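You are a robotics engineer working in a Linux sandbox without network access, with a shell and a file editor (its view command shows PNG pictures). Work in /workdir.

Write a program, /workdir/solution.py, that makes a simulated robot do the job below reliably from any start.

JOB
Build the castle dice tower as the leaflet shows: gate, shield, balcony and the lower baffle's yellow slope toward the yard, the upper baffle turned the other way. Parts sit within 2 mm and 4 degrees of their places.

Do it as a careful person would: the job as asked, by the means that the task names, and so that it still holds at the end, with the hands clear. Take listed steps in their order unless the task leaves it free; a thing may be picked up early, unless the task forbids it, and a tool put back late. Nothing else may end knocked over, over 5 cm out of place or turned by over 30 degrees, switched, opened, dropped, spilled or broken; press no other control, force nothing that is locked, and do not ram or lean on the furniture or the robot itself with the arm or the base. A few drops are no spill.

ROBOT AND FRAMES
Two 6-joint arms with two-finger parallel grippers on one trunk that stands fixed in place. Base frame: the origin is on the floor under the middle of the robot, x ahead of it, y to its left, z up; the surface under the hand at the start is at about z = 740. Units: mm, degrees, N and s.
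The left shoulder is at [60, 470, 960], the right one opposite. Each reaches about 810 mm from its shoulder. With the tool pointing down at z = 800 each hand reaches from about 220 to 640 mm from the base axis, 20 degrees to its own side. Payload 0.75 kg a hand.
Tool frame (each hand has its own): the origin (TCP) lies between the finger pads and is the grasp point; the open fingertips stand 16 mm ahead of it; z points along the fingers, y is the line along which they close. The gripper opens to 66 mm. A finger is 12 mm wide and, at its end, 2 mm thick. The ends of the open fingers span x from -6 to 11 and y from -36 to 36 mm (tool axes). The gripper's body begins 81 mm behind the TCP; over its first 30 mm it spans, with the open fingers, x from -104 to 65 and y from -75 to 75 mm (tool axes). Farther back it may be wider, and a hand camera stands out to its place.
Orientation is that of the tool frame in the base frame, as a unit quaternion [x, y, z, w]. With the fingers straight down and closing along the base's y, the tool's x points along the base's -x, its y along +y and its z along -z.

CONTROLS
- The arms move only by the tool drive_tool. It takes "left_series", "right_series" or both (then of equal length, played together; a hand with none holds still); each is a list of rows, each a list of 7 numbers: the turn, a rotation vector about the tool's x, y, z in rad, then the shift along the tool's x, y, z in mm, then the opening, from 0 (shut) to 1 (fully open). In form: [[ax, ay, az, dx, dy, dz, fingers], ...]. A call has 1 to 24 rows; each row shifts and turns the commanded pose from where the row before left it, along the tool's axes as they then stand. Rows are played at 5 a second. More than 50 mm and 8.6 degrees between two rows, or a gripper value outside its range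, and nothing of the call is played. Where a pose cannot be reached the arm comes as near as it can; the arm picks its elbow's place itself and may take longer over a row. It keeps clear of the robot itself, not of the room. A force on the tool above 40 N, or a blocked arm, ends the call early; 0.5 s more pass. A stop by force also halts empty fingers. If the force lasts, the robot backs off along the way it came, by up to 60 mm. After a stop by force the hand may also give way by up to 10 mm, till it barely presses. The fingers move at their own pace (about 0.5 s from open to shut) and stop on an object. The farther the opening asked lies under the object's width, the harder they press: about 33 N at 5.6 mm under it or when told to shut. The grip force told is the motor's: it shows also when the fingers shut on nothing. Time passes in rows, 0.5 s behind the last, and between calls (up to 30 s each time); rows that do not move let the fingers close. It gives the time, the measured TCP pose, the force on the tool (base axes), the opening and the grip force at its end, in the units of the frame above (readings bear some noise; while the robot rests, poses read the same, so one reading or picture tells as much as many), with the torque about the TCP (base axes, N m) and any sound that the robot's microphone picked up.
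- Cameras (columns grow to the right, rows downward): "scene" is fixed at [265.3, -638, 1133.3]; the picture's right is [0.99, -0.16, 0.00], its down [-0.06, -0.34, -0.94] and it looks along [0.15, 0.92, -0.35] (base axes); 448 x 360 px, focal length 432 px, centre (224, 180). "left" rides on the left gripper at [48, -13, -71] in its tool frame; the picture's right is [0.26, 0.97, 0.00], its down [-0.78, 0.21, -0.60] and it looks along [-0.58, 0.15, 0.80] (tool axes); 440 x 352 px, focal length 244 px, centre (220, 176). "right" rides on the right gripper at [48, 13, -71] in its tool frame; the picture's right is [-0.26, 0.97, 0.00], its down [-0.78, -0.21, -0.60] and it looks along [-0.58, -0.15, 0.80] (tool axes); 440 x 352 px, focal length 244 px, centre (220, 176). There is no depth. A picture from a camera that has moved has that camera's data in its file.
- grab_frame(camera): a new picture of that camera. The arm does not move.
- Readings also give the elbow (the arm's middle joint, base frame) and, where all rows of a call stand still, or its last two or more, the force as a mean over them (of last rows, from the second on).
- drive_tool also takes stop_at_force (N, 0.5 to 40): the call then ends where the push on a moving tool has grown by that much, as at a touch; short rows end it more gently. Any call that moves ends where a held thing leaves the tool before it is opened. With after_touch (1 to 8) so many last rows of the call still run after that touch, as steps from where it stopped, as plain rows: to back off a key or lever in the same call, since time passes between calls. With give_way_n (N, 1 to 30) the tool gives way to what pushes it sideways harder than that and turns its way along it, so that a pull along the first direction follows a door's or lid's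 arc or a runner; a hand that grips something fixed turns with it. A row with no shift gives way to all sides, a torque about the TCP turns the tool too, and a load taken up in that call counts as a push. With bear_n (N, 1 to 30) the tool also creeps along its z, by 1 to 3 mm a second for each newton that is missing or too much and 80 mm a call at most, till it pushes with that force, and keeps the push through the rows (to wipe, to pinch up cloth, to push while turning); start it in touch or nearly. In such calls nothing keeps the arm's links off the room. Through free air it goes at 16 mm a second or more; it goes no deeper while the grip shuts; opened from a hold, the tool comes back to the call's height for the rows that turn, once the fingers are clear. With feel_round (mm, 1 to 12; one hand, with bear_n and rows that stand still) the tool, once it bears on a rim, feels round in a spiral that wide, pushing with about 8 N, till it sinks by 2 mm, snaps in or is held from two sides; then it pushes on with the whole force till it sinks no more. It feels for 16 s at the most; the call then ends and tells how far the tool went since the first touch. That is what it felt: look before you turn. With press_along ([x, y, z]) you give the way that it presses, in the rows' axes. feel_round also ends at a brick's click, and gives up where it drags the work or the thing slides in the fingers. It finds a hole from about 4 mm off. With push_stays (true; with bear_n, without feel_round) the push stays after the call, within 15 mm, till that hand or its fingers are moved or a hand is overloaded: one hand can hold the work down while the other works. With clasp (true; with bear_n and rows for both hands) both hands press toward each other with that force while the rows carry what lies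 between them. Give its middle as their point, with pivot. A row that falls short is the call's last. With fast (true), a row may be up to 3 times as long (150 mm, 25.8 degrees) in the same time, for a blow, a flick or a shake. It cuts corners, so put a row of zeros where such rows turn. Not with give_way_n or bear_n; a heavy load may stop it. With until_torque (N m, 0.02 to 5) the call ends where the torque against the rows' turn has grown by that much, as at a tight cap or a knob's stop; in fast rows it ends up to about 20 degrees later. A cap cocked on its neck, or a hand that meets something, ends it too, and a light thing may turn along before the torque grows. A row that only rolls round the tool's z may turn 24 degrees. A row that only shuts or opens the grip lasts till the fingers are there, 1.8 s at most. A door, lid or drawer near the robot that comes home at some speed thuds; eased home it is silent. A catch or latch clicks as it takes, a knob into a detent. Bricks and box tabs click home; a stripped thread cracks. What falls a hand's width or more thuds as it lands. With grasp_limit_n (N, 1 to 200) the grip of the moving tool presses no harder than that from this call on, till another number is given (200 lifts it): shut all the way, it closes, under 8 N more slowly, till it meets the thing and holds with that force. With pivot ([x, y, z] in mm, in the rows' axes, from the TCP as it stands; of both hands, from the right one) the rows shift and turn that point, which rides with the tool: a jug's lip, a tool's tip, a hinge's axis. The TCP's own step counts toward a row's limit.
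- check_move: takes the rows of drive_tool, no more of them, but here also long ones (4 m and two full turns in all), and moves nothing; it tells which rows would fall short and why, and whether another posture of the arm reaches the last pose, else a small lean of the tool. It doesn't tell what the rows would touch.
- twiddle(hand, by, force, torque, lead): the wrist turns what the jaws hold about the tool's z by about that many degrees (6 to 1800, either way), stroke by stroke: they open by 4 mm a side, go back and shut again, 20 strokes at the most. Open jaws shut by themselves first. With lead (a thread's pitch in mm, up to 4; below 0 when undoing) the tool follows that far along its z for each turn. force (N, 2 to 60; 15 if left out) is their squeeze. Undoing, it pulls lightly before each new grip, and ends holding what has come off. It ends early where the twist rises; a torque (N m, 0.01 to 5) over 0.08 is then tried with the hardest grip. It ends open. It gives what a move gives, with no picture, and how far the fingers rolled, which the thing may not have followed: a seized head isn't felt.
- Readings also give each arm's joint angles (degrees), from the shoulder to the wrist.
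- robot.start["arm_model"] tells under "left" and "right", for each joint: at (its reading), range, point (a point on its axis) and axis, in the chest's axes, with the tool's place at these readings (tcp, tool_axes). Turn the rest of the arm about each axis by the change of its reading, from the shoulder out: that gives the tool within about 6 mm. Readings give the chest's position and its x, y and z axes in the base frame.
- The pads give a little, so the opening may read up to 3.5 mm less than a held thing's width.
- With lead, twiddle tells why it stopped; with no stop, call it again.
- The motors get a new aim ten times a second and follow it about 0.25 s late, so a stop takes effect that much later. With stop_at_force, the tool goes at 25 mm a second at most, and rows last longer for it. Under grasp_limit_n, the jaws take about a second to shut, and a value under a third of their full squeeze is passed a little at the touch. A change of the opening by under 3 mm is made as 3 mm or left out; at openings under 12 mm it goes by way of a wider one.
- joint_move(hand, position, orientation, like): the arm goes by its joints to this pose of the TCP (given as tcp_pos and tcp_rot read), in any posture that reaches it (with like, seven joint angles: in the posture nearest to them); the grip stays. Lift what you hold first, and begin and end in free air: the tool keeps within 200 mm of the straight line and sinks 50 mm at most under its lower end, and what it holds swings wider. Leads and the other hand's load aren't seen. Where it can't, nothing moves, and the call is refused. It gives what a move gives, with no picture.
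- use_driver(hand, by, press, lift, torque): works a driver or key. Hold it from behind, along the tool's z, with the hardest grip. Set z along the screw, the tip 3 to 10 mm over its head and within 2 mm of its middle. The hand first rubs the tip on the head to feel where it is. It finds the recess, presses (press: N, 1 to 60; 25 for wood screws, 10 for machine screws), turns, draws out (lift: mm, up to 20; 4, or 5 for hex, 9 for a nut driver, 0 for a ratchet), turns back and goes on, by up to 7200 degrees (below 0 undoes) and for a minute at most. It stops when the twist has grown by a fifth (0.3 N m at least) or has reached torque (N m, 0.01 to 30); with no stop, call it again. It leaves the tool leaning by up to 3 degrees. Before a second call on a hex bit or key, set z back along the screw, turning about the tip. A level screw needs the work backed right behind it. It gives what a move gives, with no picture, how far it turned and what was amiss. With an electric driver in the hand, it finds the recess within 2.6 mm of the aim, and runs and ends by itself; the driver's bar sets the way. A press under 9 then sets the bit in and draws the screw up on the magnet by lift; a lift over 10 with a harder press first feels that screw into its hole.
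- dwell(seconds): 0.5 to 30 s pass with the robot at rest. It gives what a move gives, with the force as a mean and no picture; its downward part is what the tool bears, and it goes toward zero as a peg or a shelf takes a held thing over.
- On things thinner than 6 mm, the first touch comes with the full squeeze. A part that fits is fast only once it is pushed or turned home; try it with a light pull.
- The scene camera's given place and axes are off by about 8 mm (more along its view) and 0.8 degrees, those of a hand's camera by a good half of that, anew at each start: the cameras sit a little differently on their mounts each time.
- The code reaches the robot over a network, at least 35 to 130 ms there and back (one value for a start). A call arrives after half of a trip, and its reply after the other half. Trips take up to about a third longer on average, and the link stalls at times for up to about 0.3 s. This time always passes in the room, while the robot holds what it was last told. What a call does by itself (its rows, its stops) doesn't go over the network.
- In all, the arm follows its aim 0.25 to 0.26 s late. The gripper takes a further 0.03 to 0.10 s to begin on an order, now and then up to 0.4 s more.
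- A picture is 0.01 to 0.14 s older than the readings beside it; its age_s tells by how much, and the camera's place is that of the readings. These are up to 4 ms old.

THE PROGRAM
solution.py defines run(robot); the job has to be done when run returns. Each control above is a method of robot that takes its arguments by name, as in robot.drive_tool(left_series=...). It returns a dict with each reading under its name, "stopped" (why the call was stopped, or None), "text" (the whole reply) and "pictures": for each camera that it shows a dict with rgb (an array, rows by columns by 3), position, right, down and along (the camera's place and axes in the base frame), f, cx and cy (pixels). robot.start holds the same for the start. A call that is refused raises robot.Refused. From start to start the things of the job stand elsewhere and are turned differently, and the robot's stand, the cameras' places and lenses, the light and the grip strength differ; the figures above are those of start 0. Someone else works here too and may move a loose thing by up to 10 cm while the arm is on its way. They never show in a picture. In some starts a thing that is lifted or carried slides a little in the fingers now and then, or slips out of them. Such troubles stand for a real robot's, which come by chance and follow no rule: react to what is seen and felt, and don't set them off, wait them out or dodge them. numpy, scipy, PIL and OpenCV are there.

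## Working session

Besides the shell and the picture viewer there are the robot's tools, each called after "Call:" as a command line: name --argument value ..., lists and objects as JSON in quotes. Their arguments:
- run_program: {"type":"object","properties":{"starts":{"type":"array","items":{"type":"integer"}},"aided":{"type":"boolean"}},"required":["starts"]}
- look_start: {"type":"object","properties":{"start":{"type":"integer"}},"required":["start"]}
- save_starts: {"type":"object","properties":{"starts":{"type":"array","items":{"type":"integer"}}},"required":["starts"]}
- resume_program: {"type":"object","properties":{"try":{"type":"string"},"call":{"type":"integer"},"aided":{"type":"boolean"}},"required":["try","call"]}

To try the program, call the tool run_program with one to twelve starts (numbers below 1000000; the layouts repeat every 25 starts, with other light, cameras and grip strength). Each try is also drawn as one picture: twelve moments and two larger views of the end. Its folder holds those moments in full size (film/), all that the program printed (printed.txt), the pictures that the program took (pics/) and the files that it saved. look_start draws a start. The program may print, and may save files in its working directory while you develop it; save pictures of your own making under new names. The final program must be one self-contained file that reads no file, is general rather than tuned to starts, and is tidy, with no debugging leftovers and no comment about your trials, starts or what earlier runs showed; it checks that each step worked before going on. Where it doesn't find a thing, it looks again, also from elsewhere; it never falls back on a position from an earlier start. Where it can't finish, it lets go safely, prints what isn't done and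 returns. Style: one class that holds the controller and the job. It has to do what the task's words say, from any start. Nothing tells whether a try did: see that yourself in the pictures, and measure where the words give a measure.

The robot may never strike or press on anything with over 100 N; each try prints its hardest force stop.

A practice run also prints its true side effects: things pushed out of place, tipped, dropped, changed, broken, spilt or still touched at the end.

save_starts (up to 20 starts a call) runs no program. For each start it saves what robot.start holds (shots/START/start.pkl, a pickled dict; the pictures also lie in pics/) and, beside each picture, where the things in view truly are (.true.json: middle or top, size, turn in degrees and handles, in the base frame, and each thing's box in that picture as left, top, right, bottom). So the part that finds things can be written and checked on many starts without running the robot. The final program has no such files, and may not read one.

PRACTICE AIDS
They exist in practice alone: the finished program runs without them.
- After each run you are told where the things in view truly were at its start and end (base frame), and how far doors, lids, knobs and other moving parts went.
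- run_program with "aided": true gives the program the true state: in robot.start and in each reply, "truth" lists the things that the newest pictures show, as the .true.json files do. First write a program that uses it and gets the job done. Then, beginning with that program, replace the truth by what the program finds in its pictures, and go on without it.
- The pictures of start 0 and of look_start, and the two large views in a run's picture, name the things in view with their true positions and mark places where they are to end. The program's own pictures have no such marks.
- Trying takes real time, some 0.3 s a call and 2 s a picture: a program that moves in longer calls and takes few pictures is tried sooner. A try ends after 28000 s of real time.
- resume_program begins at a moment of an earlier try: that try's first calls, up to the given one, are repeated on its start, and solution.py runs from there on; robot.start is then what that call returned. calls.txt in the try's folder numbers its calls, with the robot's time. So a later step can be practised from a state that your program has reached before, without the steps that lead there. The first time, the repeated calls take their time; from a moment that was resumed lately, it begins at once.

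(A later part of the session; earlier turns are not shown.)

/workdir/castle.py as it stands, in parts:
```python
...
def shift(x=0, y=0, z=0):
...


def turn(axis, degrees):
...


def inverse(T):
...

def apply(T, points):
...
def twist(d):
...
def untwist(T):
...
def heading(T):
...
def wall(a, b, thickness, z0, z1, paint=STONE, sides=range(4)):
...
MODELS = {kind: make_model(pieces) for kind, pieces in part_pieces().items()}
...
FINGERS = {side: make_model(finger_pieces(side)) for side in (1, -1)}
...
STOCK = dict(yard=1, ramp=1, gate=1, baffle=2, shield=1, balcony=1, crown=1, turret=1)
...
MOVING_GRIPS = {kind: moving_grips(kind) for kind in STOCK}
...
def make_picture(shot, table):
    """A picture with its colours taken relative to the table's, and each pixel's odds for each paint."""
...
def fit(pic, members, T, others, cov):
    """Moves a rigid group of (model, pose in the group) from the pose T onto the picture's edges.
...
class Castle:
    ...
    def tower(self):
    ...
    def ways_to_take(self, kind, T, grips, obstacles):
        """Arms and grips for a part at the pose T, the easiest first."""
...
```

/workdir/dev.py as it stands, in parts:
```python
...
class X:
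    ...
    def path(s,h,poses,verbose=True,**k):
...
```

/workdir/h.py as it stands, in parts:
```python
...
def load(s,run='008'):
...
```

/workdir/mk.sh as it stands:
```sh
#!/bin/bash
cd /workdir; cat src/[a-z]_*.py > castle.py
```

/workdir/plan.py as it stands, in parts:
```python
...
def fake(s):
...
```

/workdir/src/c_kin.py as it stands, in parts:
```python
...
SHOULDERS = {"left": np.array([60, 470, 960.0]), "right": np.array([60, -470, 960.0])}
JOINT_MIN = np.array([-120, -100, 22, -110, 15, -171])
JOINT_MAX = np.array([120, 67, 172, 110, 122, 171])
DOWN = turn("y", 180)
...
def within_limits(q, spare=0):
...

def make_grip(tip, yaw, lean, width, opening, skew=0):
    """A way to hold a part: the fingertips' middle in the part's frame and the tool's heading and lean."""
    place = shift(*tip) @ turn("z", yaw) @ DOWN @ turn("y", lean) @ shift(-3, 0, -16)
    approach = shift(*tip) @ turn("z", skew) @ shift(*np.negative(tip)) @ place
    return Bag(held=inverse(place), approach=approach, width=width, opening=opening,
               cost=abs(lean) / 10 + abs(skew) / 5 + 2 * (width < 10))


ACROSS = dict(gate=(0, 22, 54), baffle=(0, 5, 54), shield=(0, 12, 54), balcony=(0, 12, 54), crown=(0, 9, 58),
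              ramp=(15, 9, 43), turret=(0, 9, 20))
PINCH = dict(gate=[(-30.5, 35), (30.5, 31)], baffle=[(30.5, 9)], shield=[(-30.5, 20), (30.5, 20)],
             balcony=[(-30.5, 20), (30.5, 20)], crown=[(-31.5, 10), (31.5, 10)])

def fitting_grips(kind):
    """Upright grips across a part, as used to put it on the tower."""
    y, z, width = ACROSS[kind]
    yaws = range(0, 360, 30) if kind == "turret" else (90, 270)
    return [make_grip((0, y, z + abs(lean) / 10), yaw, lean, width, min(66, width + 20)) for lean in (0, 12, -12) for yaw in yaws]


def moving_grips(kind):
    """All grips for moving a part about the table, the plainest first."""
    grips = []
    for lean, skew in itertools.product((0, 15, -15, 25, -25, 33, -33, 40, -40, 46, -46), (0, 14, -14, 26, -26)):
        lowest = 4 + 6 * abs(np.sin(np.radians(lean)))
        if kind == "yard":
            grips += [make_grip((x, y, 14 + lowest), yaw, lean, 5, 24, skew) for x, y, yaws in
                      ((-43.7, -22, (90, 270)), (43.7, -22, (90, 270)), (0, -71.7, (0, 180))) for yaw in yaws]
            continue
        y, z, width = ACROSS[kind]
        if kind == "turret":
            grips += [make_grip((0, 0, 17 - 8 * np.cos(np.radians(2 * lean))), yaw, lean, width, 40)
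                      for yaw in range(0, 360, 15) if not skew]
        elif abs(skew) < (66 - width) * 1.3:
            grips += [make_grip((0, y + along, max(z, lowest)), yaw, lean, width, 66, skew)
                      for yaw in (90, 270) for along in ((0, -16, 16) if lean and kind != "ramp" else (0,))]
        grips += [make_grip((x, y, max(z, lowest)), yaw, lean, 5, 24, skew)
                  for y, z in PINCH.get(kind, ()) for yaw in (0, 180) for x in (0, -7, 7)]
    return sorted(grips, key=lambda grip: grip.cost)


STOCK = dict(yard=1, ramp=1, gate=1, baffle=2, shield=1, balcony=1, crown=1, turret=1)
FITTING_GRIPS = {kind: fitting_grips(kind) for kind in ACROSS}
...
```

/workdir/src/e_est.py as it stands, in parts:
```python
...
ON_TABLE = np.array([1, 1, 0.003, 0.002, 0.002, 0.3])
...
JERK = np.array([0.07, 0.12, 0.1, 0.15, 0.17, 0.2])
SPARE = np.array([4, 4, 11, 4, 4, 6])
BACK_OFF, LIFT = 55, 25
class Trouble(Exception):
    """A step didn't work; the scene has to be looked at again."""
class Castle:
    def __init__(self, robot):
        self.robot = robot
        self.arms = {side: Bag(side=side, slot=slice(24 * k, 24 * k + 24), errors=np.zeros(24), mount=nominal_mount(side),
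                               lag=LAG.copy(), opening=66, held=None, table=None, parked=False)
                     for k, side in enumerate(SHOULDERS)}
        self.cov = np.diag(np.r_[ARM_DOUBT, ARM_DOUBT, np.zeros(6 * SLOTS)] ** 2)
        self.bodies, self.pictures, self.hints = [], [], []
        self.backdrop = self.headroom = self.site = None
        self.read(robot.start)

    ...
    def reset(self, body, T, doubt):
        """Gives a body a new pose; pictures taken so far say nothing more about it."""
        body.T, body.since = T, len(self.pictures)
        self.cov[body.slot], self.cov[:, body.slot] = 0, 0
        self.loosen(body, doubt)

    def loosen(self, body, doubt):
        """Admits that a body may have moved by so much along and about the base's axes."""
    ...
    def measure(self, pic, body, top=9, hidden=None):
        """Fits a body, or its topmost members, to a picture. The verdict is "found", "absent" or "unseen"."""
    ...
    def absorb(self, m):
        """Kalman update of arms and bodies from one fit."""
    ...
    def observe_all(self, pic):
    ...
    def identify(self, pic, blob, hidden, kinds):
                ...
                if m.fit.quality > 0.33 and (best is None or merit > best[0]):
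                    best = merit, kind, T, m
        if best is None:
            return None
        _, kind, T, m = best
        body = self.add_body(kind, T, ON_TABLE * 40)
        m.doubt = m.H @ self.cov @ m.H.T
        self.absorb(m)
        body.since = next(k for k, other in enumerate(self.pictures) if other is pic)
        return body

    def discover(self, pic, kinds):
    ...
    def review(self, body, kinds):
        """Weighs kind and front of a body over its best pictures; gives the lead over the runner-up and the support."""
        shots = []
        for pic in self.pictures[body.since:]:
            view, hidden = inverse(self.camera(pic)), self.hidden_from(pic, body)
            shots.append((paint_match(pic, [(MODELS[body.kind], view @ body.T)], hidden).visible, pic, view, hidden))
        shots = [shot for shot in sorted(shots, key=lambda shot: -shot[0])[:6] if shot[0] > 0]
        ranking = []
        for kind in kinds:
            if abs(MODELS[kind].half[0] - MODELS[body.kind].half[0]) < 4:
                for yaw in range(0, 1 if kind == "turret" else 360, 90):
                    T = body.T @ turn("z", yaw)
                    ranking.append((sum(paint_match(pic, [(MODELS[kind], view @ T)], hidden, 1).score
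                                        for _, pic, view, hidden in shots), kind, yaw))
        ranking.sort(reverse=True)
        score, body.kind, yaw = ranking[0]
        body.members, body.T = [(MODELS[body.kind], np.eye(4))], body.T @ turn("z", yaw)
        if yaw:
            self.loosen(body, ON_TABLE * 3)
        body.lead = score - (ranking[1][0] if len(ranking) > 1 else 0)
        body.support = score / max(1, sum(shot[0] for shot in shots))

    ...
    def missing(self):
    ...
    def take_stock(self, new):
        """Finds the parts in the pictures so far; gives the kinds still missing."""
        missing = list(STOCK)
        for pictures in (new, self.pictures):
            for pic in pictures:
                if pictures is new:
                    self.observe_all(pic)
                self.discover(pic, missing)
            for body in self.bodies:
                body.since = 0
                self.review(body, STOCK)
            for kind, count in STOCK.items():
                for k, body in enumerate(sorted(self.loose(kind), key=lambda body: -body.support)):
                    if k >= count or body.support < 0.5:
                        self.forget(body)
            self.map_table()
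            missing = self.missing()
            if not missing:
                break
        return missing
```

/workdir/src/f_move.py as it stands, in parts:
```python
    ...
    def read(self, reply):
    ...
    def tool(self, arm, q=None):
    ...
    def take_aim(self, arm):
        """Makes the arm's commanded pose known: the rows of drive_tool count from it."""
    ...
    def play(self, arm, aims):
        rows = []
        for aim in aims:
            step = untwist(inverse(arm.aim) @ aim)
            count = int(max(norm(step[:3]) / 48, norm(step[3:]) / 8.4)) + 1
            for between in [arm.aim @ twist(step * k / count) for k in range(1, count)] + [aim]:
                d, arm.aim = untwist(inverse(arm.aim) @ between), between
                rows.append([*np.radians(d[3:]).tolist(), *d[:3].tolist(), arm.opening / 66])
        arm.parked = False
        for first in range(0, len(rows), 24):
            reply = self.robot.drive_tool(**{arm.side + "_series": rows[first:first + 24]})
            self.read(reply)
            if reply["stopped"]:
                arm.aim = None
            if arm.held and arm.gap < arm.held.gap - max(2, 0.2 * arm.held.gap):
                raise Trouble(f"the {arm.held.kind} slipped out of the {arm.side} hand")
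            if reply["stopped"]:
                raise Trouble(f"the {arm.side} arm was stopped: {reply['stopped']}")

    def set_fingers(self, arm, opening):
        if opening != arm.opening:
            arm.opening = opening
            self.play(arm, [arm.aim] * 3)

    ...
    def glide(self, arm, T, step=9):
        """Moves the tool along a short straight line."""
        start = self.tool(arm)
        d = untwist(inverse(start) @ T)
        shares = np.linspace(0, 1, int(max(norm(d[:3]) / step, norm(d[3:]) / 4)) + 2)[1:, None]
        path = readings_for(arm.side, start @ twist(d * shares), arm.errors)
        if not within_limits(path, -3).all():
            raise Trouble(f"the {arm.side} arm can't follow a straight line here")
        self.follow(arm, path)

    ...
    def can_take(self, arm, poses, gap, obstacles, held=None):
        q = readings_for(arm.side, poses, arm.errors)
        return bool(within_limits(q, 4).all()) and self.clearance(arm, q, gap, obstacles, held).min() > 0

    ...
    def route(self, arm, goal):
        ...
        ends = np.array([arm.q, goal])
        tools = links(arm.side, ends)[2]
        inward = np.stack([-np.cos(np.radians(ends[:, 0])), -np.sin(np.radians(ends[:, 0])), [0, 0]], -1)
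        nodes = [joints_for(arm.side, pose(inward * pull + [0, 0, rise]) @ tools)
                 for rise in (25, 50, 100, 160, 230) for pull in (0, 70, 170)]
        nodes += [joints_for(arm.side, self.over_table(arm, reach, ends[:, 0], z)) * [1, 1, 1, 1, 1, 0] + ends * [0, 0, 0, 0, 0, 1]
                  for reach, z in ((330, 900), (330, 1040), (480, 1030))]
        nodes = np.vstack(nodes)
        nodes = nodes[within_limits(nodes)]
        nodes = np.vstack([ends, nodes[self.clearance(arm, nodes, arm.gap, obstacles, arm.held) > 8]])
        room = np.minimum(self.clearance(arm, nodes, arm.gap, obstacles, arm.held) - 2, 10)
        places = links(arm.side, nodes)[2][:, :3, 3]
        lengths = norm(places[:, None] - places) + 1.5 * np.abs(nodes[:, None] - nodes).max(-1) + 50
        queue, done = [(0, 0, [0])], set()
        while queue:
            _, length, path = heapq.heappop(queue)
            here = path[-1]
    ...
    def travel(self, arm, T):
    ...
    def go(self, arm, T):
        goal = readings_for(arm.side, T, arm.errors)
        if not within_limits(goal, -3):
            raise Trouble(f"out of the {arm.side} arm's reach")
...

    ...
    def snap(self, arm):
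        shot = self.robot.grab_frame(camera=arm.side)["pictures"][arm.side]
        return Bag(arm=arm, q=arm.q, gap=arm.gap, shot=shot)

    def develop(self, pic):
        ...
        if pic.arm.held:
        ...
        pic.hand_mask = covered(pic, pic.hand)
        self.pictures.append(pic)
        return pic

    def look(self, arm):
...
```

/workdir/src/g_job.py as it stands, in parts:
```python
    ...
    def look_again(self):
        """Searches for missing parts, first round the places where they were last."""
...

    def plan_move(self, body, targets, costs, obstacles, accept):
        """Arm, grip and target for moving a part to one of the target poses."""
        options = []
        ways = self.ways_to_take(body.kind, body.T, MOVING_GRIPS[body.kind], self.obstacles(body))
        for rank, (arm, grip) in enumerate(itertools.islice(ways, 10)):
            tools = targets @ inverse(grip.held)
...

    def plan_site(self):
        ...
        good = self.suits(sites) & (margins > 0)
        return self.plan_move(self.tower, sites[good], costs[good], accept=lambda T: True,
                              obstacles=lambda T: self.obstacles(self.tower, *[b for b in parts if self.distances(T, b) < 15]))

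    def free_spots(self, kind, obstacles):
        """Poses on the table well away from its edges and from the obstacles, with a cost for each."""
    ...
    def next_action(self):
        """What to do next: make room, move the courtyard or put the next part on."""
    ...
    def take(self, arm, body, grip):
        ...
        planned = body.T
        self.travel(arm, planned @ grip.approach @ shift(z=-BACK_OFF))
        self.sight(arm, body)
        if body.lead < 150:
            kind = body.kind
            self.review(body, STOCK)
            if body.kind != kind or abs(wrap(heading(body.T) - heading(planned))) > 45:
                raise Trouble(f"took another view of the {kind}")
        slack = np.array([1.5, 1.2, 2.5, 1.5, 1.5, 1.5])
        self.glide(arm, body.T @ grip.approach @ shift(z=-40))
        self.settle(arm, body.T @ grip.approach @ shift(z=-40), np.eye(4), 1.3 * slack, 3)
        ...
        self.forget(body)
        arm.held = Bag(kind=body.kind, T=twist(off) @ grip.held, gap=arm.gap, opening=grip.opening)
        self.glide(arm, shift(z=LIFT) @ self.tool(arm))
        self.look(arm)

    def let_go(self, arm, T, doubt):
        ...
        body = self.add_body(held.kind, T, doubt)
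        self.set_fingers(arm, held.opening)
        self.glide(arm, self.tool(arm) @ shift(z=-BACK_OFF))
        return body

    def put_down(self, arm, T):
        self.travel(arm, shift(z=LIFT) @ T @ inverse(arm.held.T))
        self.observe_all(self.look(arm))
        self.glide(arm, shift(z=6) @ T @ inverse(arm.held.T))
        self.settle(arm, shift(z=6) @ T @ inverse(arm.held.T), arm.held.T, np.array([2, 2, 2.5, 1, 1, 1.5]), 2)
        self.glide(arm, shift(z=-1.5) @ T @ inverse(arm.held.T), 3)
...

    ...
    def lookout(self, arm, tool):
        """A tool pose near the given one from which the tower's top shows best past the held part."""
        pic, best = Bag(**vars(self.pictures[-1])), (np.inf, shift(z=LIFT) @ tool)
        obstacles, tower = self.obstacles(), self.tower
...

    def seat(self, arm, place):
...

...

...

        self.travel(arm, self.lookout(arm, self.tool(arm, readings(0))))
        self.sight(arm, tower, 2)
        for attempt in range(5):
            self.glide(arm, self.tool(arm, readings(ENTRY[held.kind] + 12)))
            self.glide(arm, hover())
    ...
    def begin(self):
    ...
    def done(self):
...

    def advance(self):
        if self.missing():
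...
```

```bash
cd /workdir && python - <<'E'
p='src/c_kin.py'; s=open(p).read()
s=s.replace('''JOINT_MIN = np.array([-120, -100, 22, -110, 15, -171])
JOINT_MAX = np.array([120, 67, 172, 110, 122, 171])''','''JOINT_MIN = np.array([-120, -103, 18, -110, 8, -174])
JOINT_MAX = np.array([120, 70, 175, 110, 125, 174])''')
a=s.index('PINCH = dict('); b=s.index('def fitting_grips')
s=s[:a]+'''# Walls to pinch: middle, heading of the tool and lowest height of the fingertips.
WALLS = dict(yard=[(-43.7, -24, 90, 18), (43.7, -24, 90, 18), (0, -71.7, 0, 18)])
for _kind, _z in dict(gate=32, baffle=8, shield=19, balcony=19, crown=9).items():
    _x, _y = (25.5, 31.5) if _kind == "crown" else (24.5, 30.5)
    WALLS[_kind] = [(0, _y, 0, _z), (0, -_y, 0, _z + 3 * (_kind == "gate")), (_x, 0, 90, _z), (-_x, 0, 90, _z)]


'''+s[b:]
a=s.index('def moving_grips'); b=s.index('STOCK = dict')
s=s[:a]+'''def moving_grips(kind):
    """All grips for moving a part about the table: across it or on a wall, upright or leaning for reach."""
    rows = []
    for lean, skew in itertools.product((0, 15, -15, 25, -25, 33, -33, 40, -40, 45, -45, 49, -49), (0, 12, -12, 22, -22, 30, -30)):
        lowest = 4 + 6 * abs(np.sin(np.radians(lean)))
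        for (x, y, yaw, z), flip, along in itertools.product(WALLS.get(kind, ()), (0, 180), (0, -7, 7, -14, 14)):
            tip = apply(shift(x, y) @ turn("z", yaw), [along, 0, max(z, lowest + 14 * (kind == "yard"))])
            rows.append((tip, yaw + flip, lean, 7 if kind == "crown" else 5, 24, skew, 2 + abs(along) / 30))
        if kind == "turret" and not skew:
            rows += [((0, 0, 17 - 8 * np.cos(np.radians(2 * lean))), yaw, lean, 20, 40) for yaw in range(0, 360, 15)]
        elif kind not in ("yard", "turret"):
            y, z, width = ACROSS[kind]
            if abs(skew) < (66 - width) * 1.4:
                rows += [((0, y + along, max(z, lowest)), yaw, lean, width, 66, skew, abs(along) / 30) for yaw in (90, 270)
                         for along in ((0, -7, 7) if kind == "ramp" else (0, -10, 10, -18, 18))]
    return [make_grip(*row) for row in rows]


'''+s[b:]
s=s.replace("def make_grip(tip, yaw, lean, width, opening, skew=0):","def make_grip(tip, yaw, lean, width, opening, skew=0, cost=0):")
s=s.replace("""opening=opening,
               cost=abs(lean) / 10 + abs(skew) / 5 + 2 * (width < 10))""","""opening=opening, cost=cost + abs(lean) / 10 + abs(skew) / 5)""")
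open(p,'w').write(s)
p='src/e_est.py'; s=open(p).read()
s=s.replace("SPARE = np.array([4, 4, 11, 4, 4, 6])","SPARE = np.array([4, 3, 15, 4, 8, 9])")
open(p,'w').write(s)
p='src/f_move.py'; s=open(p).read()
s=s.replace("within_limits(path, -3)","within_limits(path)").replace("within_limits(goal, -3)","within_limits(goal)").replace("within_limits(q, 4)","within_limits(q, SPARE / 2)").replace("nodes[within_limits(nodes)]","nodes[within_limits(nodes, SPARE / 2)]")
open(p,'w').write(s)
E
./mk.sh; time python -c "import h"; (python plan.py 0 1 2 3 4 5 > tmp/o1 2>&1 &  python plan.py 6 7 8 9 10 11 > tmp/o2 2>&1; wait); cat tmp/o1 tmp/o2
```

```text
0 1s yard:lp0/2.0>270,42,180 +raL +gaL +baL +shR12 +baL +baR +crL +tuL12
1 1s shie:ra0/0.0>330,-200,-120 yard:lp15/3.5>270,32,180 +raL +gaL +baR +shR +baL +baR +crL +tuR12
2 2s shie:ra0/0.0>390,-260,-90 yard:lp0/2.2>295,21,130 crow:rp33/5.5>470,-440,15 baff:lp45/7.0>450,400,-30 turr:ra25/2.5>490,-320,-165 baff:lp40/6.5>470,560,165 +raL +gaL +baL +shR +baL +baR +crR +tuR
3 3s yard:lp0/2.0>240,11,-110 crow:rp15/3.5>470,-360,105 +raL12 +gaL shie:ra15/1.5>410,-260,120 baff:ra45/7.5>370,200,-15 +baL +shR +baL +baR +crR +tuR
4 1s yard:lp0/2.0>270,-32,0 crow:ra25/2.5>450,-360,-75 +raL +gaL +baR +shR +baL12 +baR12 +crR +tuL
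5 1s yard:lp0/2.0>276,32,170 +raL12 +gaL +baL +shR +baL +baR +crL +tuR12
6 1s baff:la0/0.0>390,240,-105 yard:rp0/2.0>270,32,180 baff:lp0/2.5>450,380,90 turr:ra25/2.5>390,-240,165 +raR +gaL +baL +shR +baL +baR +crR +tuR
7 4s yard:lp15/3.5>242,-6,-60 +raR +gaL balc:ra0/0.0>390,-220,150 baff:ra33/6.3>470,-400,90 +baR +shR +baL +baR +crL +tuL
8 1s yard:lp33/5.8>286,-42,10 baff:la15/1.5>470,460,90 turr:ra25/2.5>470,-380,135 +raL +gaL +baL +shR +baL +baR +crR +tuR
9 1s yard:lp0/2.2>312,-0,90 crow:ra25/3.1>410,-240,-60 baff:la33/6.3>450,360,75 +raL +gaL +baL +shR +baL +baR12 +crR +tuR
10 2s gate:la0/0.0>450,420,180 yard:rp0/2.0>302,6,100 ramp:la40/4.2>470,560,75 +raL +gaL +baL +shL +baL +baR TROUBLE found no way to get at the crown
11 0s yard:lp0/2.0>249,25,-140 gate:la33/3.9>430,360,45 +raL +gaL +baL +shR +baL +baL +crL +tuL
real	0m2.796s
user	0m2.662s
sys	0m0.128s
```

```bash
cd /workdir && cat > t14.py <<'E'
from plan import *
import plan
# how far can each kind be taken, by heading relative to the radial direction (no neighbours)
c=fake(0); c.headroom=None; arm=c.arms['left']; arm.errors*=0; c.arms={'left':arm}
for kind in STOCK:
    out=[]
    for yaw in range(0,360,15):
        lo,hi=560,800
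        while hi-lo>5:
            r=(lo+hi)/2; T=shift(60+r,470,740)@turn('z',yaw)
            if next(c.ways_to_take(kind,T,MOVING_GRIPS[kind],[]),None): lo=r
            else: hi=r
        out.append(int(lo))
    print(kind[:5],len(MOVING_GRIPS[kind]),*out,flush=True)
E
python t14.py
```

```text
yard 2730 740 721 743 755 740 732 717 732 740 755 743 721 740 747 762 758 770 773 766 773 770 758 762 747
ramp 546 635 672 710 736 740 743 740 743 740 736 710 672 635 665 687 706 713 713 710 713 713 706 687 665
gate 4030 725 721 713 713 740 747 747 747 740 713 713 721 725 728 728 717 740 747 747 747 740 717 728 728
baffl 4030 706 713 706 706 732 740 736 740 732 706 706 713 706 698 683 706 732 740 736 740 732 706 683 698
shiel 4030 702 706 702 710 736 743 740 743 736 710 702 706 702 706 702 710 736 743 740 743 736 710 702 706
balco 4030 702 706 702 710 736 743 740 743 736 710 702 706 702 691 683 710 736 743 740 743 736 710 683 691
crown 3770 706 698 702 706 717 740 732 740 717 687 691 706 713 713 710 706 717 740 732 740 717 706 710 713
turre 312 728 728 728 728 728 728 728 728 728 728 728 728 728 728 728 728 728 728 728 728 728 728 728 728
```

```bash
cd /workdir && python - <<'E'
p='src/c_kin.py'; s=open(p).read()
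a=s.index('def make_grip'); b=s.index('STOCK = dict')
s=s[:a]+'''def make_grips(rows):
    """Ways to hold a part, each from the fingertips' middle in the part's frame and the tool's heading and lean.

    A grip with skew or roll comes at the part askew; the closing fingers then turn the part into line.
    """
    x, y, z, yaw, lean, skew, roll, width, opening, cost = np.array(rows, float).T
    leaning = DOWN @ turn("y", lean)
    held = inverse(shift(x, y, z) @ turn("z", yaw) @ leaning @ shift(-3, 0, -16))
    approach = shift(x, y, z) @ turn("z", yaw + skew) @ leaning @ turn("x", roll) @ shift(-3, 0, -16)
    cost += np.abs(lean) / 10 + np.abs(skew) / 5 + np.abs(roll) / 4 + 3 * (roll != 0)
    return [Bag(held=h, approach=a, width=w, opening=o, cost=c) for h, a, w, o, c in zip(held, approach, width, opening, cost)]


# Grips across a part: place along it, height of the fingertips and width.
ACROSS = dict(gate=(0, 22, 54), baffle=(0, 5, 54), shield=(0, 12, 54), balcony=(0, 12, 54), crown=(0, 9, 58),
              ramp=(15, 9, 43), turret=(0, 9, 20))
# Height of the fingertips when they pinch a wall.
PINCH = dict(yard=18, gate=34, baffle=8, shield=19, balcony=19, crown=9)


def fitting_grips(kind):
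    """Upright or nearly upright grips across a part, as used to put it on the tower."""
    y, z, width = ACROSS[kind]
    yaws = range(0, 360, 30) if kind == "turret" else (90, 270)
    return make_grips([(0, y, z + abs(lean) / 10, yaw, lean, 0, 0, width, min(66, width + 20), 0)
                       for lean in (0, 12, -12) for yaw in yaws])


def moving_grips(kind):
    """All grips for moving a part about the table: across it or on a wall, upright or leaning for reach."""
    def both_ways(*values):
        return sorted({0, *values, *np.negative(values)})

    thickness = 7 if kind == "crown" else 5
    a, b = 22 + thickness / 2, 28 + thickness / 2
    walls = [(-43.7, -24, 90), (43.7, -24, 90), (0, -71.7, 0)] if kind == "yard" else [(a, 0, 90), (-a, 0, 90), (0, b, 0), (0, -b, 0)]
    rows = []
    for lean, flip in itertools.product(both_ways(15, 25, 33, 40, 45, 49), (0, 180)):
        lowest = 4 + 6 * abs(np.sin(np.radians(lean)))
        if kind in PINCH:
            z = max(PINCH[kind], lowest + 14 * (kind == "yard"))
            for x, y, yaw in walls:
                rows += [(x + along * (not yaw), y + along * bool(yaw), z, yaw + flip, lean, skew, 0, thickness, 24, 2 + abs(along) / 30)
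                         for along in both_ways(7, 14) for skew in both_ways(12, 22, 30)]
                rows += [(x, y, max(z, 13), yaw + flip, lean, 0, roll, thickness, 24, 2)
                         for roll in both_ways(20, 28, 36, 42) if roll and kind != "yard"]
        if kind == "turret":
            z = 17 - 8 * np.cos(np.radians(2 * lean))
            rows += [(0, 0, z, yaw + flip, lean, 0, 0, 20, 40, 0) for yaw in range(0, 180, 15)]
        elif kind == "ramp":
            rows += [(0, y, max(9, lowest + 0.55 * abs(roll)), 90 + flip, lean, skew, roll, 43, 66, abs(y - 15) / 30)
                     for y in (8, 15, 21) for skew in both_ways(12, 22, 30) for roll in both_ways(12, 20)]
        elif kind != "yard":
            _, z, width = ACROSS[kind]
            rows += [(0, y, max(z, lowest), 90 + flip, lean, skew, 0, width, 66, abs(y) / 30)
                     for y in both_ways(10, 18) for skew in both_ways(66 - width)]
    return make_grips(rows)


'''+s[b:]
open(p,'w').write(s)
E
./mk.sh; time python -c "import h"; (python t14.py > tmp/o1 2>&1 &  python plan.py 2 3 7 9 10 > tmp/o2 2>&1; wait); cat tmp/o1 tmp/o2
```

```text
yard 2730 740 721 743 755 740 732 717 732 740 755 743 721 740 747 762 758 770 773 766 773 770 758 762 747
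ramp 2730 653 695 725 736 743 743 747 743 743 736 732 710 672 665 687 706 713 713 710 713 713 706 687 665
gate 4862 755 747 740 743 747 751 758 751 747 743 740 747 755 747 740 743 747 751 758 751 747 743 740 747
baffl 4862 747 747 743 743 747 755 751 755 747 743 743 747 747 747 743 732 732 743 751 743 732 732 743 747
shiel 4862 736 728 721 728 736 743 740 743 736 728 721 728 736 728 721 728 736 743 740 743 736 728 721 728
balco 4862 736 728 721 728 736 743 740 743 736 728 721 728 736 728 721 728 736 743 740 743 736 728 721 728
crown 4862 747 751 743 743 747 755 751 755 743 732 743 751 747 751 743 743 747 755 751 755 747 743 743 751
turre 312 728 728 728 728 728 728 728 728 728 728 728 728 728 728 728 728 728 728 728 728 728 728 728 728
2 2s shie:ra0/0.0>390,-260,-90 yard:lp0/2.2>295,21,130 crow:rp33/5.5>470,-440,15 baff:lp45/7.0>450,400,-30 turr:ra25/2.5>490,-320,-165 baff:lp40/6.5>470,560,165 +raL +gaL +baL +shR +baL +baR +crR +tuR
3 4s yard:lp0/2.0>240,11,-110 crow:rp15/3.5>470,-360,105 +raL12 +gaL shie:ra15/1.5>410,-260,120 baff:ra45/7.5>370,200,-15 +baL +shR +baL +baR +crR +tuR
7 6s yard:lp15/3.5>242,-6,-60 +raR +gaL balc:ra0/0.0>390,-220,150 baff:ra33/6.3>470,-400,90 +baR +shR +baL +baR +crL +tuL
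9 1s yard:lp0/2.2>312,-0,90 crow:ra25/3.1>410,-240,-60 baff:la33/6.3>450,360,75 +raL +gaL +baL +shR +baL +baR12 +crR +tuR
10 1s gate:la0/0.0>450,420,180 yard:rp0/2.0>302,6,100 crow:rp25/12.5>450,-340,-150 ramp:la40/4.2>470,560,75 +raL +gaL +baL +shL +baL +baR +crR +tuR
real	0m0.919s
user	0m0.803s
sys	0m0.116s
```

```bash
cd /workdir && python - <<'E'
p='src/e_est.py'; s=open(p).read()
s=s.replace("body.T, body.since = T, len(self.pictures)","body.T, body.since = T, self.clock")
s=s.replace("body.since = next(k for k, other in enumerate(self.pictures) if other is pic)","body.since = pic.clock")
s=s.replace("        for pic in self.pictures[body.since:]:\n","        for pic in [pic for pic in self.pictures if pic.clock >= body.since]:\n")
s=s.replace('''        missing = list(STOCK)
        for pictures in''','''        missing = list(STOCK)
        self.pictures += new
        for pictures in''')
open(p,'w').write(s)
p='src/f_move.py'; s=open(p).read()
s=s.replace("return Bag(arm=arm, q=arm.q, gap=arm.gap, shot=shot)","return Bag(arm=arm, q=arm.q, gap=arm.gap, shot=shot, clock=self.clock)")
s=s.replace("        self.pictures.append(pic)\n        return pic","        pic.arm.picture = pic\n        return pic")
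open(p,'w').write(s)
p='src/g_job.py'; s=open(p).read()
s=s.replace("""                self.observe_all(pic)
                self.discover(pic, self.missing())""","""                self.pictures.append(pic)
                self.observe_all(pic)
                self.discover(pic, self.missing())""")
s=s.replace("""            kind = body.kind
            self.review(body, STOCK)""","""            kind = body.kind
            self.pictures.append(arm.picture)
            self.review(body, STOCK)""")
s=s.replace("Bag(**vars(self.pictures[-1]))","Bag(**vars(arm.picture))")
open(p,'w').write(s)
E
./mk.sh
cat > wrap.py <<'E'
# development wrapper: logs, checkpoints, resume
import os,sys,pickle,time,json,traceback,copyreg,io
os.environ['OMP_NUM_THREADS']=os.environ['OPENBLAS_NUM_THREADS']='1'
from h import *
ALL={**MODELS,**{('f',k):v for k,v in FINGERS.items()}}
class P(pickle.Pickler):
    def persistent_id(s,o):
        for k,v in ALL.items():
            if o is v: return k
        if isinstance(o,(Rob,io.IOBase)): return 'x'
class U(pickle.Unpickler):
    def persistent_load(s,k): return ALL.get(k)
def thin(pic):
    d={k:v for k,v in vars(pic).items() if k not in('tint','odds')}; return Bag(**d)
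def fatten(pic):
    vars(pic).update(vars(make_picture(pic.shot,pic.arm.table))); pic.rgb=pic.shot['rgb']; return pic
def dump(c,f):
    pics=c.pictures; ap={s:getattr(a,'picture',None) for s,a in c.arms.items()}
    c.pictures=[thin(p) for p in pics]
    for s,a in c.arms.items(): a.picture=thin(ap[s]) if ap[s] else None
    with open(f,'wb') as o: P(o).dump(vars(c))
    c.pictures=pics
    for s,a in c.arms.items(): a.picture=ap[s]
def undump(f,cls=None):
    c=object.__new__(cls or Castle); vars(c).update(U(open(f,'rb')).load())
    for p in c.pictures+[a.picture for a in c.arms.values() if a.picture]: fatten(p)
    return c
class Rob:
    def __init__(s,r,n=0): s.r=r; s.n=n; s.start=r.start; s.Refused=r.Refused; s.truth=None; s.last=r.start
    def __getattr__(s,k):
        f=getattr(s.r,k)
        def g(**a):
            s.n+=1; o=f(**a)
            if k=='grab_frame': s.truth=o.get('truth')
            else: s.last=o
            return o
        return g
def F(v): return ' '.join(str(np.round(x,2)) if not isinstance(x,str) else x for x in v)
class Dev(Castle):
    def trace(s,*v): print(f'  [{s.robot.n} {s.clock:.0f}s]',F(v),file=s.log,flush=True)
    def note(s,t): print(f'[{s.robot.n} {s.clock:.0f}s {time.time()-s.t0:.0f}r]',t,file=s.log,flush=True)
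    def look(s,arm):
        pic=s.snap(arm); s.k+=1
        # state before the picture is used, for replay
        keep=s.pictures; s.pictures=[]; maps=s.backdrop,s.room,s.headroom; s.backdrop=s.room=s.headroom=None
        s.raw=pic; s.truth=s.robot.truth; dump(s,f'look{s.k:03d}.pkl'); s.pictures=keep; s.backdrop,s.room,s.headroom=maps; s.raw=None
        before=arm.held.T if arm.held else None
        s.develop(pic); s.trace(f'look{s.k}',*(['held',arm.held.quality,untwist(arm.held.T@inverse(before))] if arm.held else []))
        return pic
    def observe(s,pic,body,top=9):
        m=s.measure(pic,body,top)
        if m.verdict=='found': s.absorb(m)
        if s.k and m.verdict!='unseen' and (m.verdict=='absent' or getattr(s,'focus',None) in(None,body.slot) or np.abs(m.offset).max()>2.5):
            s.trace('    ',body.kind,m.verdict,*([m.fit.quality,m.match.score/max(1,m.match.visible),int(m.fit.length),m.offset] if getattr(m,'fit',None) else []))
        return m.verdict
    def sight(s,arm,body,top=9):
        s.focus=body.slot
        try: return super().sight(arm,body,top)
        finally: s.focus=None
    def settle(s,arm,T,point,slack,tries):
        n=s.robot.n; e0=untwist(inverse(T@point)@s.tool(arm)@point); r=super().settle(arm,T,point,slack,tries)
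        s.trace('  settle',s.robot.n-n,e0,'>',untwist(inverse(T@point)@s.tool(arm)@point),r); return r
    def advance(s):
        dump(s,f'ck{s.robot.n:04d}.pkl'); super().advance()
def run(robot):
    cfg=json.load(open('/workdir/cfg.json')); rob=Rob(robot); t0=time.time()
    if robot.start['clock']>0.5:
        c=undump(cfg['resume'],Dev); rob.n=int(cfg['resume'][-8:-4]); c.robot=rob; c.read(robot.start); c.resumed=True
    else: c=Dev(rob); c.k=0; c.resumed=False; c.room=None
    c.log=open('log.txt','w'); c.t0=t0
    try: exec(open('/workdir/drive.py').read(),{**globals(),'c':c,'cfg':cfg})
    except Exception: traceback.print_exc(file=c.log); print(traceback.format_exc()[-300:])
    dump(c,f'ck{rob.n:04d}.pkl'); c.note('end'); print('calls',rob.n,'real %.0f'%(time.time()-t0),'members',[len(b.members) for b in c.bodies if b.kind=='yard'])
E
cat > drive.py <<'E'
if not c.resumed: c.begin()
c.note('found '+' '.join(f"{b.kind}({b.T[0,3]:.0f},{b.T[1,3]:.0f},{heading(b.T):.0f};{b.lead:.0f})" for b in c.bodies))
for i in range(cfg['actions']):
    if c.done(): break
    try: c.advance()
    except Trouble as t: c.note('TROUBLE '+str(t)); break
E
echo '{"actions":4}' > cfg.json
cp solution.py survey_solution.py
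cat > solution.py <<'E'
import sys; sys.path.insert(0,'/workdir')
from wrap import run
E
```

```text
(no output)
```

Call:
run_program --starts '[0]' --aided true

```text
start 0: the program ran to its end; ended at 64 s after 43 calls; force stops 0; side effects: none; picture: runs/009_start0/film.png
truly, at the start (base frame, mm): castle courtyard middle [342.0, 100.0, 754.0], turned 135.0 degrees; beige ramp middle [249.0, 256.0, 755.0], turned 52.0 degrees; gate storey middle [396.0, 261.0, 762.0], turned 37.0 degrees; baffle floor middle [483.0, 280.0, 750.0], turned 2.0 degrees; shield storey middle [535.0, -51.0, 756.0], turned 153.0 degrees; baffle floor middle [574.0, 348.0, 750.0], turned 16.0 degrees; balcony storey middle [377.0, -77.0, 756.0], turned -26.0 degrees; battlements middle [560.0, 172.0, 755.0], turned 74.0 degrees; red roofed turret middle [537.0, 104.0, 758.0], turned -86.0 degrees; leaflet middle [737.0, 79.0, 873.0], turned -91.0 degrees
truly, at the end (base frame, mm): castle courtyard middle [290.0, 63.0, 754.0], turned 136.0 degrees; beige ramp middle [249.0, 256.0, 755.0], turned 52.0 degrees; gate storey middle [396.0, 261.0, 762.0], turned 37.0 degrees; shield storey middle [535.0, -51.0, 756.0], turned 153.0 degrees; baffle floor middle [574.0, 348.0, 750.0], turned 16.0 degrees; balcony storey middle [377.0, -77.0, 756.0], turned -26.0 degrees; battlements middle [560.0, 172.0, 755.0], turned 74.0 degrees; red roofed turret middle [537.0, 104.0, 758.0], turned -86.0 degrees; leaflet middle [737.0, 79.0, 873.0], turned -91.0 degrees
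calls 43 real 93 members []
```

```bash
cd /workdir && cat runs/009_start0/log.txt; head -50 runs/009_start0/calls.txt | cut -c1-110 | tail -14
```

```text
[32 35s 59r] found ramp(253,253,63;898) baffle(579,348,15;4995) crown(565,171,73;466) baffle(488,280,2;9462) gate(401,261,36;1047) turret(542,101,0;934) shield(540,-53,152;146) yard(347,99,135;23703) balcony(383,-75,-27;582)
[32 35s 59r] moving the yard with the left hand
  [36 58s] look1
  [36 58s]      yard found 0.67 0.95 1418 [ 0.47 -0.07  1.58 -0.59  0.35  0.11]
  [38 60s]   settle 1 [ 3.16 -1.59  2.35  0.1   0.69  0.07] > [-1.24  0.46  0.53  0.18  0.02 -0.08] 0.8
  [42 64s]   settle 3 [ 0.89 -1.4   0.86  0.07  0.19 -0.02] > [ 0.27  0.66  2.36 -0.23  0.07  0.09] 1.22
  [43 64s] look2
  [43 64s]      yard absent
[43 64s 93r] TROUBLE the yard isn't where it was
[43 64s 93r] end
30 31.9 s grab_frame
31 34.7 s drive_tool
32 34.8 s grab_frame
33 51.0 s drive_tool
34 54.8 s drive_tool
35 57.7 s drive_tool
36 57.8 s grab_frame
37 59.2 s drive_tool
38 60.0 s drive_tool
39 61.7 s drive_tool
40 62.5 s drive_tool
41 63.3 s drive_tool
42 64.1 s drive_tool
43 64.2 s grab_frame
```

View /workdir/runs/009_start0/film.png

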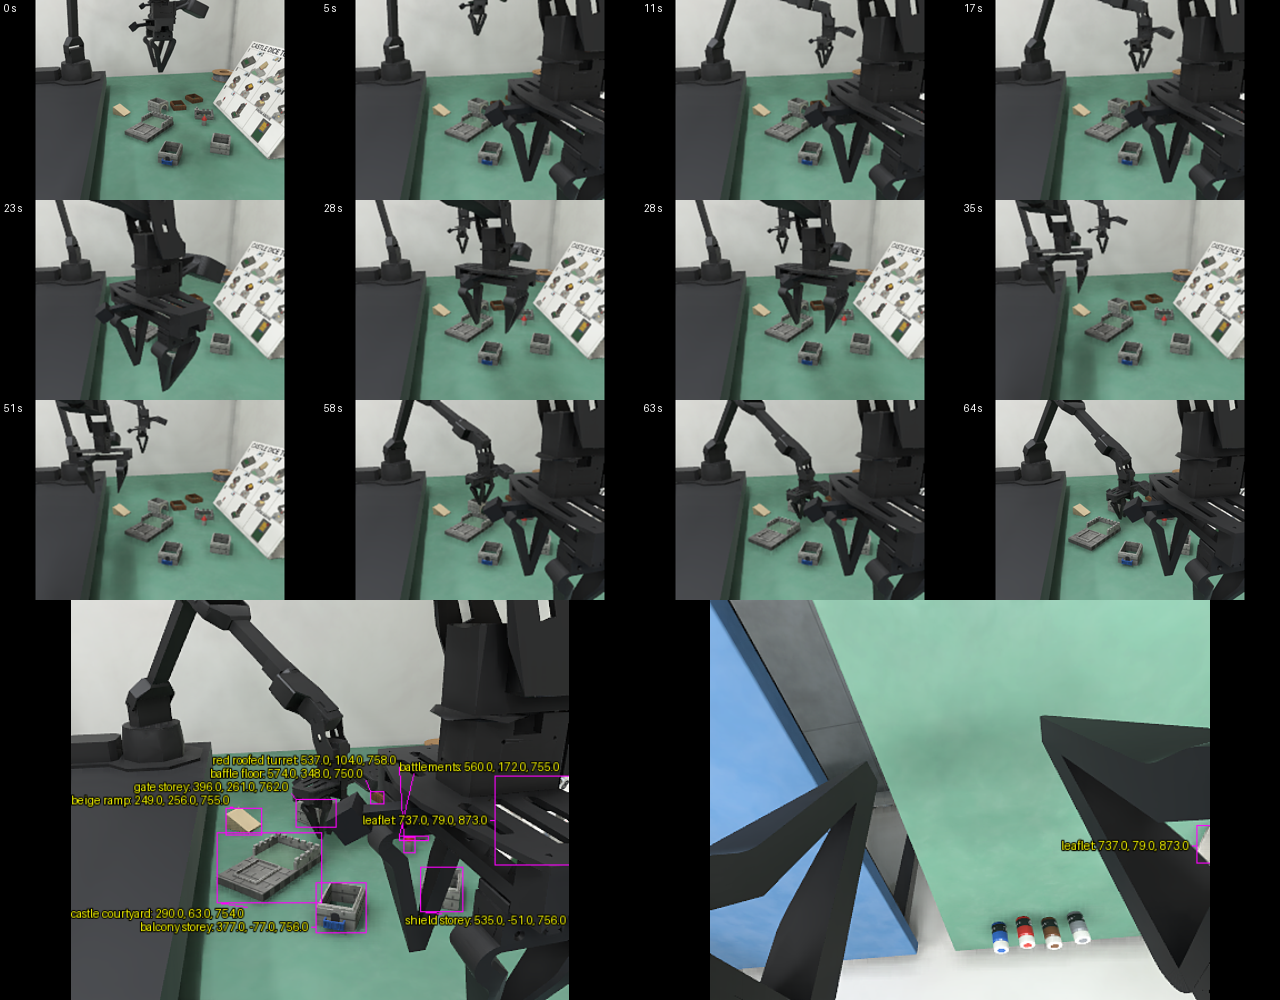

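```bash
cd /workdir && python - <<'E'
p='src/g_job.py'; s=open(p).read()
s=s.replace('''        self.travel(arm, planned @ grip.approach @ shift(z=-BACK_OFF))
        self.sight(arm, body)
''','''        self.travel(arm, planned @ grip.approach @ shift(z=-BACK_OFF))
        self.loosen(body, ON_TABLE * [3, 3, 1, 1, 1, 15])
        self.sight(arm, body)
''')
s=s.replace('''        slack = np.array([1.5, 1.2, 2.5, 1.5, 1.5, 1.5])
''','''        slack, arm.engaged = np.array([1.5, 1.2, 2.5, 1.5, 1.5, 1.5]), True
''')
s=s.replace('''        arm.held = Bag(kind=body.kind, T=twist(off) @ grip.held, gap=arm.gap, opening=grip.opening)
        self.glide(arm, shift(z=LIFT) @ self.tool(arm))
        self.look(arm)
''','''        arm.held = Bag(kind=body.kind, T=twist(off) @ grip.held, gap=arm.gap, grip=grip)
        self.withdraw(arm)
        self.look(arm)

    def withdraw(self, arm):
        """Takes the hand out from among the parts: a held part straight up, empty fingers back along their length."""
        self.glide(arm, shift(z=LIFT) @ self.tool(arm) if arm.held else self.tool(arm) @ shift(z=-BACK_OFF))
        arm.engaged = False
''')
s=s.replace('''        self.set_fingers(arm, held.opening)
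        self.glide(arm, self.tool(arm) @ shift(z=-BACK_OFF))
''','''        self.set_fingers(arm, held.grip.opening)
        self.withdraw(arm)
''')
s=s.replace('''        self.observe_all(self.look(arm))
        self.glide(arm, shift(z=6)''','''        self.observe_all(self.look(arm))
        arm.engaged = True
        self.glide(arm, shift(z=6)''')
s=s.replace('''        self.sight(arm, tower, 2)
        for attempt in range(5):''','''        self.sight(arm, tower, 2)
        arm.engaged = True
        for attempt in range(5):''')
s=s.replace('''    def plan_move(self, body, targets, costs, obstacles, accept):
        """Arm, grip and target for moving a part to one of the target poses."""
        options = []
        ways = self.ways_to_take(body.kind, body.T, MOVING_GRIPS[body.kind], self.obstacles(body))
''','''    def plan_move(self, body, targets, costs, obstacles, accept=lambda T: True, ways=None):
        """Arm, grip and target for moving a part to one of the target poses."""
        options = []
        ways = ways or self.ways_to_take(body.kind, body.T, MOVING_GRIPS[body.kind], self.obstacles(body))
''')
s=s.replace('''costs[good], accept=lambda T: True,
                              obstacles=lambda T:''','''costs[good],
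                              lambda T:''')
a=s.index("    def advance(self):")
s=s[:a]+'''    def recover(self):
        """Brings both hands into a known state, empty and clear of the parts."""
        for arm in self.arms.values():
            if arm.aim is None:
                self.take_aim(arm)
            if arm.held and self.slipped(arm):
                self.hints.append((self.tool(arm) @ arm.held.T)[:3, 3])
                arm.held = None
            if not arm.held and arm.opening == 0:
                self.set_fingers(arm, 24 if arm.gap < 12 else 66)
            if arm.engaged:
                self.withdraw(arm)
            if arm.held:
                obstacles = self.obstacles()
                spots, costs = self.free_spots(arm.held.kind, obstacles)
                move = self.plan_move(arm.held, spots, costs, lambda T: obstacles, ways=[(arm, arm.held.grip)])
                if not move:
                    raise Trouble(f"no room to put the {arm.held.kind} down")
                self.put_down(arm, move[2])

    def advance(self):
        self.recover()
        if self.missing():
            self.look_again()
        else:
            self.next_action()()
'''
open(p,'w').write(s)
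p='src/f_move.py'; s=open(p).read()
s=s.replace('''            if arm.held and arm.gap < arm.held.gap - max(2, 0.2 * arm.held.gap):
''','''            if arm.held and self.slipped(arm):
''')
s=s.replace('''    def set_fingers(''','''    def slipped(self, arm):
        return arm.gap < arm.held.gap - max(2, 0.2 * arm.held.gap)

    def set_fingers(''')
open(p,'w').write(s)
p='src/e_est.py'; s=open(p).read()
s=s.replace("table=None, parked=False)","table=None, parked=False, engaged=False)")
open(p,'w').write(s)
E
./mk.sh
cat > drive.py <<'E'
if not c.resumed: c.begin()
c.note('found '+' '.join(f"{b.kind}({b.T[0,3]:.0f},{b.T[1,3]:.0f},{heading(b.T):.0f};{b.lead:.0f})" for b in c.bodies))
tr=0
for i in range(cfg['actions']):
    if c.done(): break
    try: c.advance()
    except Trouble as t:
        c.note('TROUBLE '+str(t)); tr+=1
        if tr>=cfg.get('troubles',3): break
E
echo '{"actions":7}' > cfg.json
```

```text
(no output)
```

Call:
run_program --starts '[0]' --aided true

```text
start 0: the program ran to its end; ended at 288 s after 275 calls; force stops 0; side effects: keep ramp is still touched; picture: runs/010_start0/film.png
truly, at the start (base frame, mm): castle courtyard middle [342.0, 100.0, 754.0], turned 135.0 degrees; beige ramp middle [249.0, 256.0, 755.0], turned 52.0 degrees; gate storey middle [396.0, 261.0, 762.0], turned 37.0 degrees; baffle floor middle [483.0, 280.0, 750.0], turned 2.0 degrees; shield storey middle [535.0, -51.0, 756.0], turned 153.0 degrees; baffle floor middle [574.0, 348.0, 750.0], turned 16.0 degrees; balcony storey middle [377.0, -77.0, 756.0], turned -26.0 degrees; battlements middle [560.0, 172.0, 755.0], turned 74.0 degrees; red roofed turret middle [537.0, 104.0, 758.0], turned -86.0 degrees; leaflet middle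 [737.0, 79.0, 873.0], turned -91.0 degrees
truly, at the end (base frame, mm): castle courtyard middle [298.0, 19.0, 754.0], turned 110.0 degrees; beige ramp middle [267.0, 8.0, 772.0], turned 110.0 degrees; gate storey middle [396.0, 261.0, 762.0], turned 37.0 degrees; baffle floor middle [483.0, 280.0, 750.0], turned 2.0 degrees; shield storey middle [535.0, -51.0, 756.0], turned 153.0 degrees; baffle floor middle [574.0, 348.0, 750.0], turned 16.0 degrees; balcony storey middle [377.0, -77.0, 756.0], turned -26.0 degrees; red roofed turret middle [537.0, 104.0, 758.0], turned -86.0 degrees
calls 275 real 505 members [1]
```

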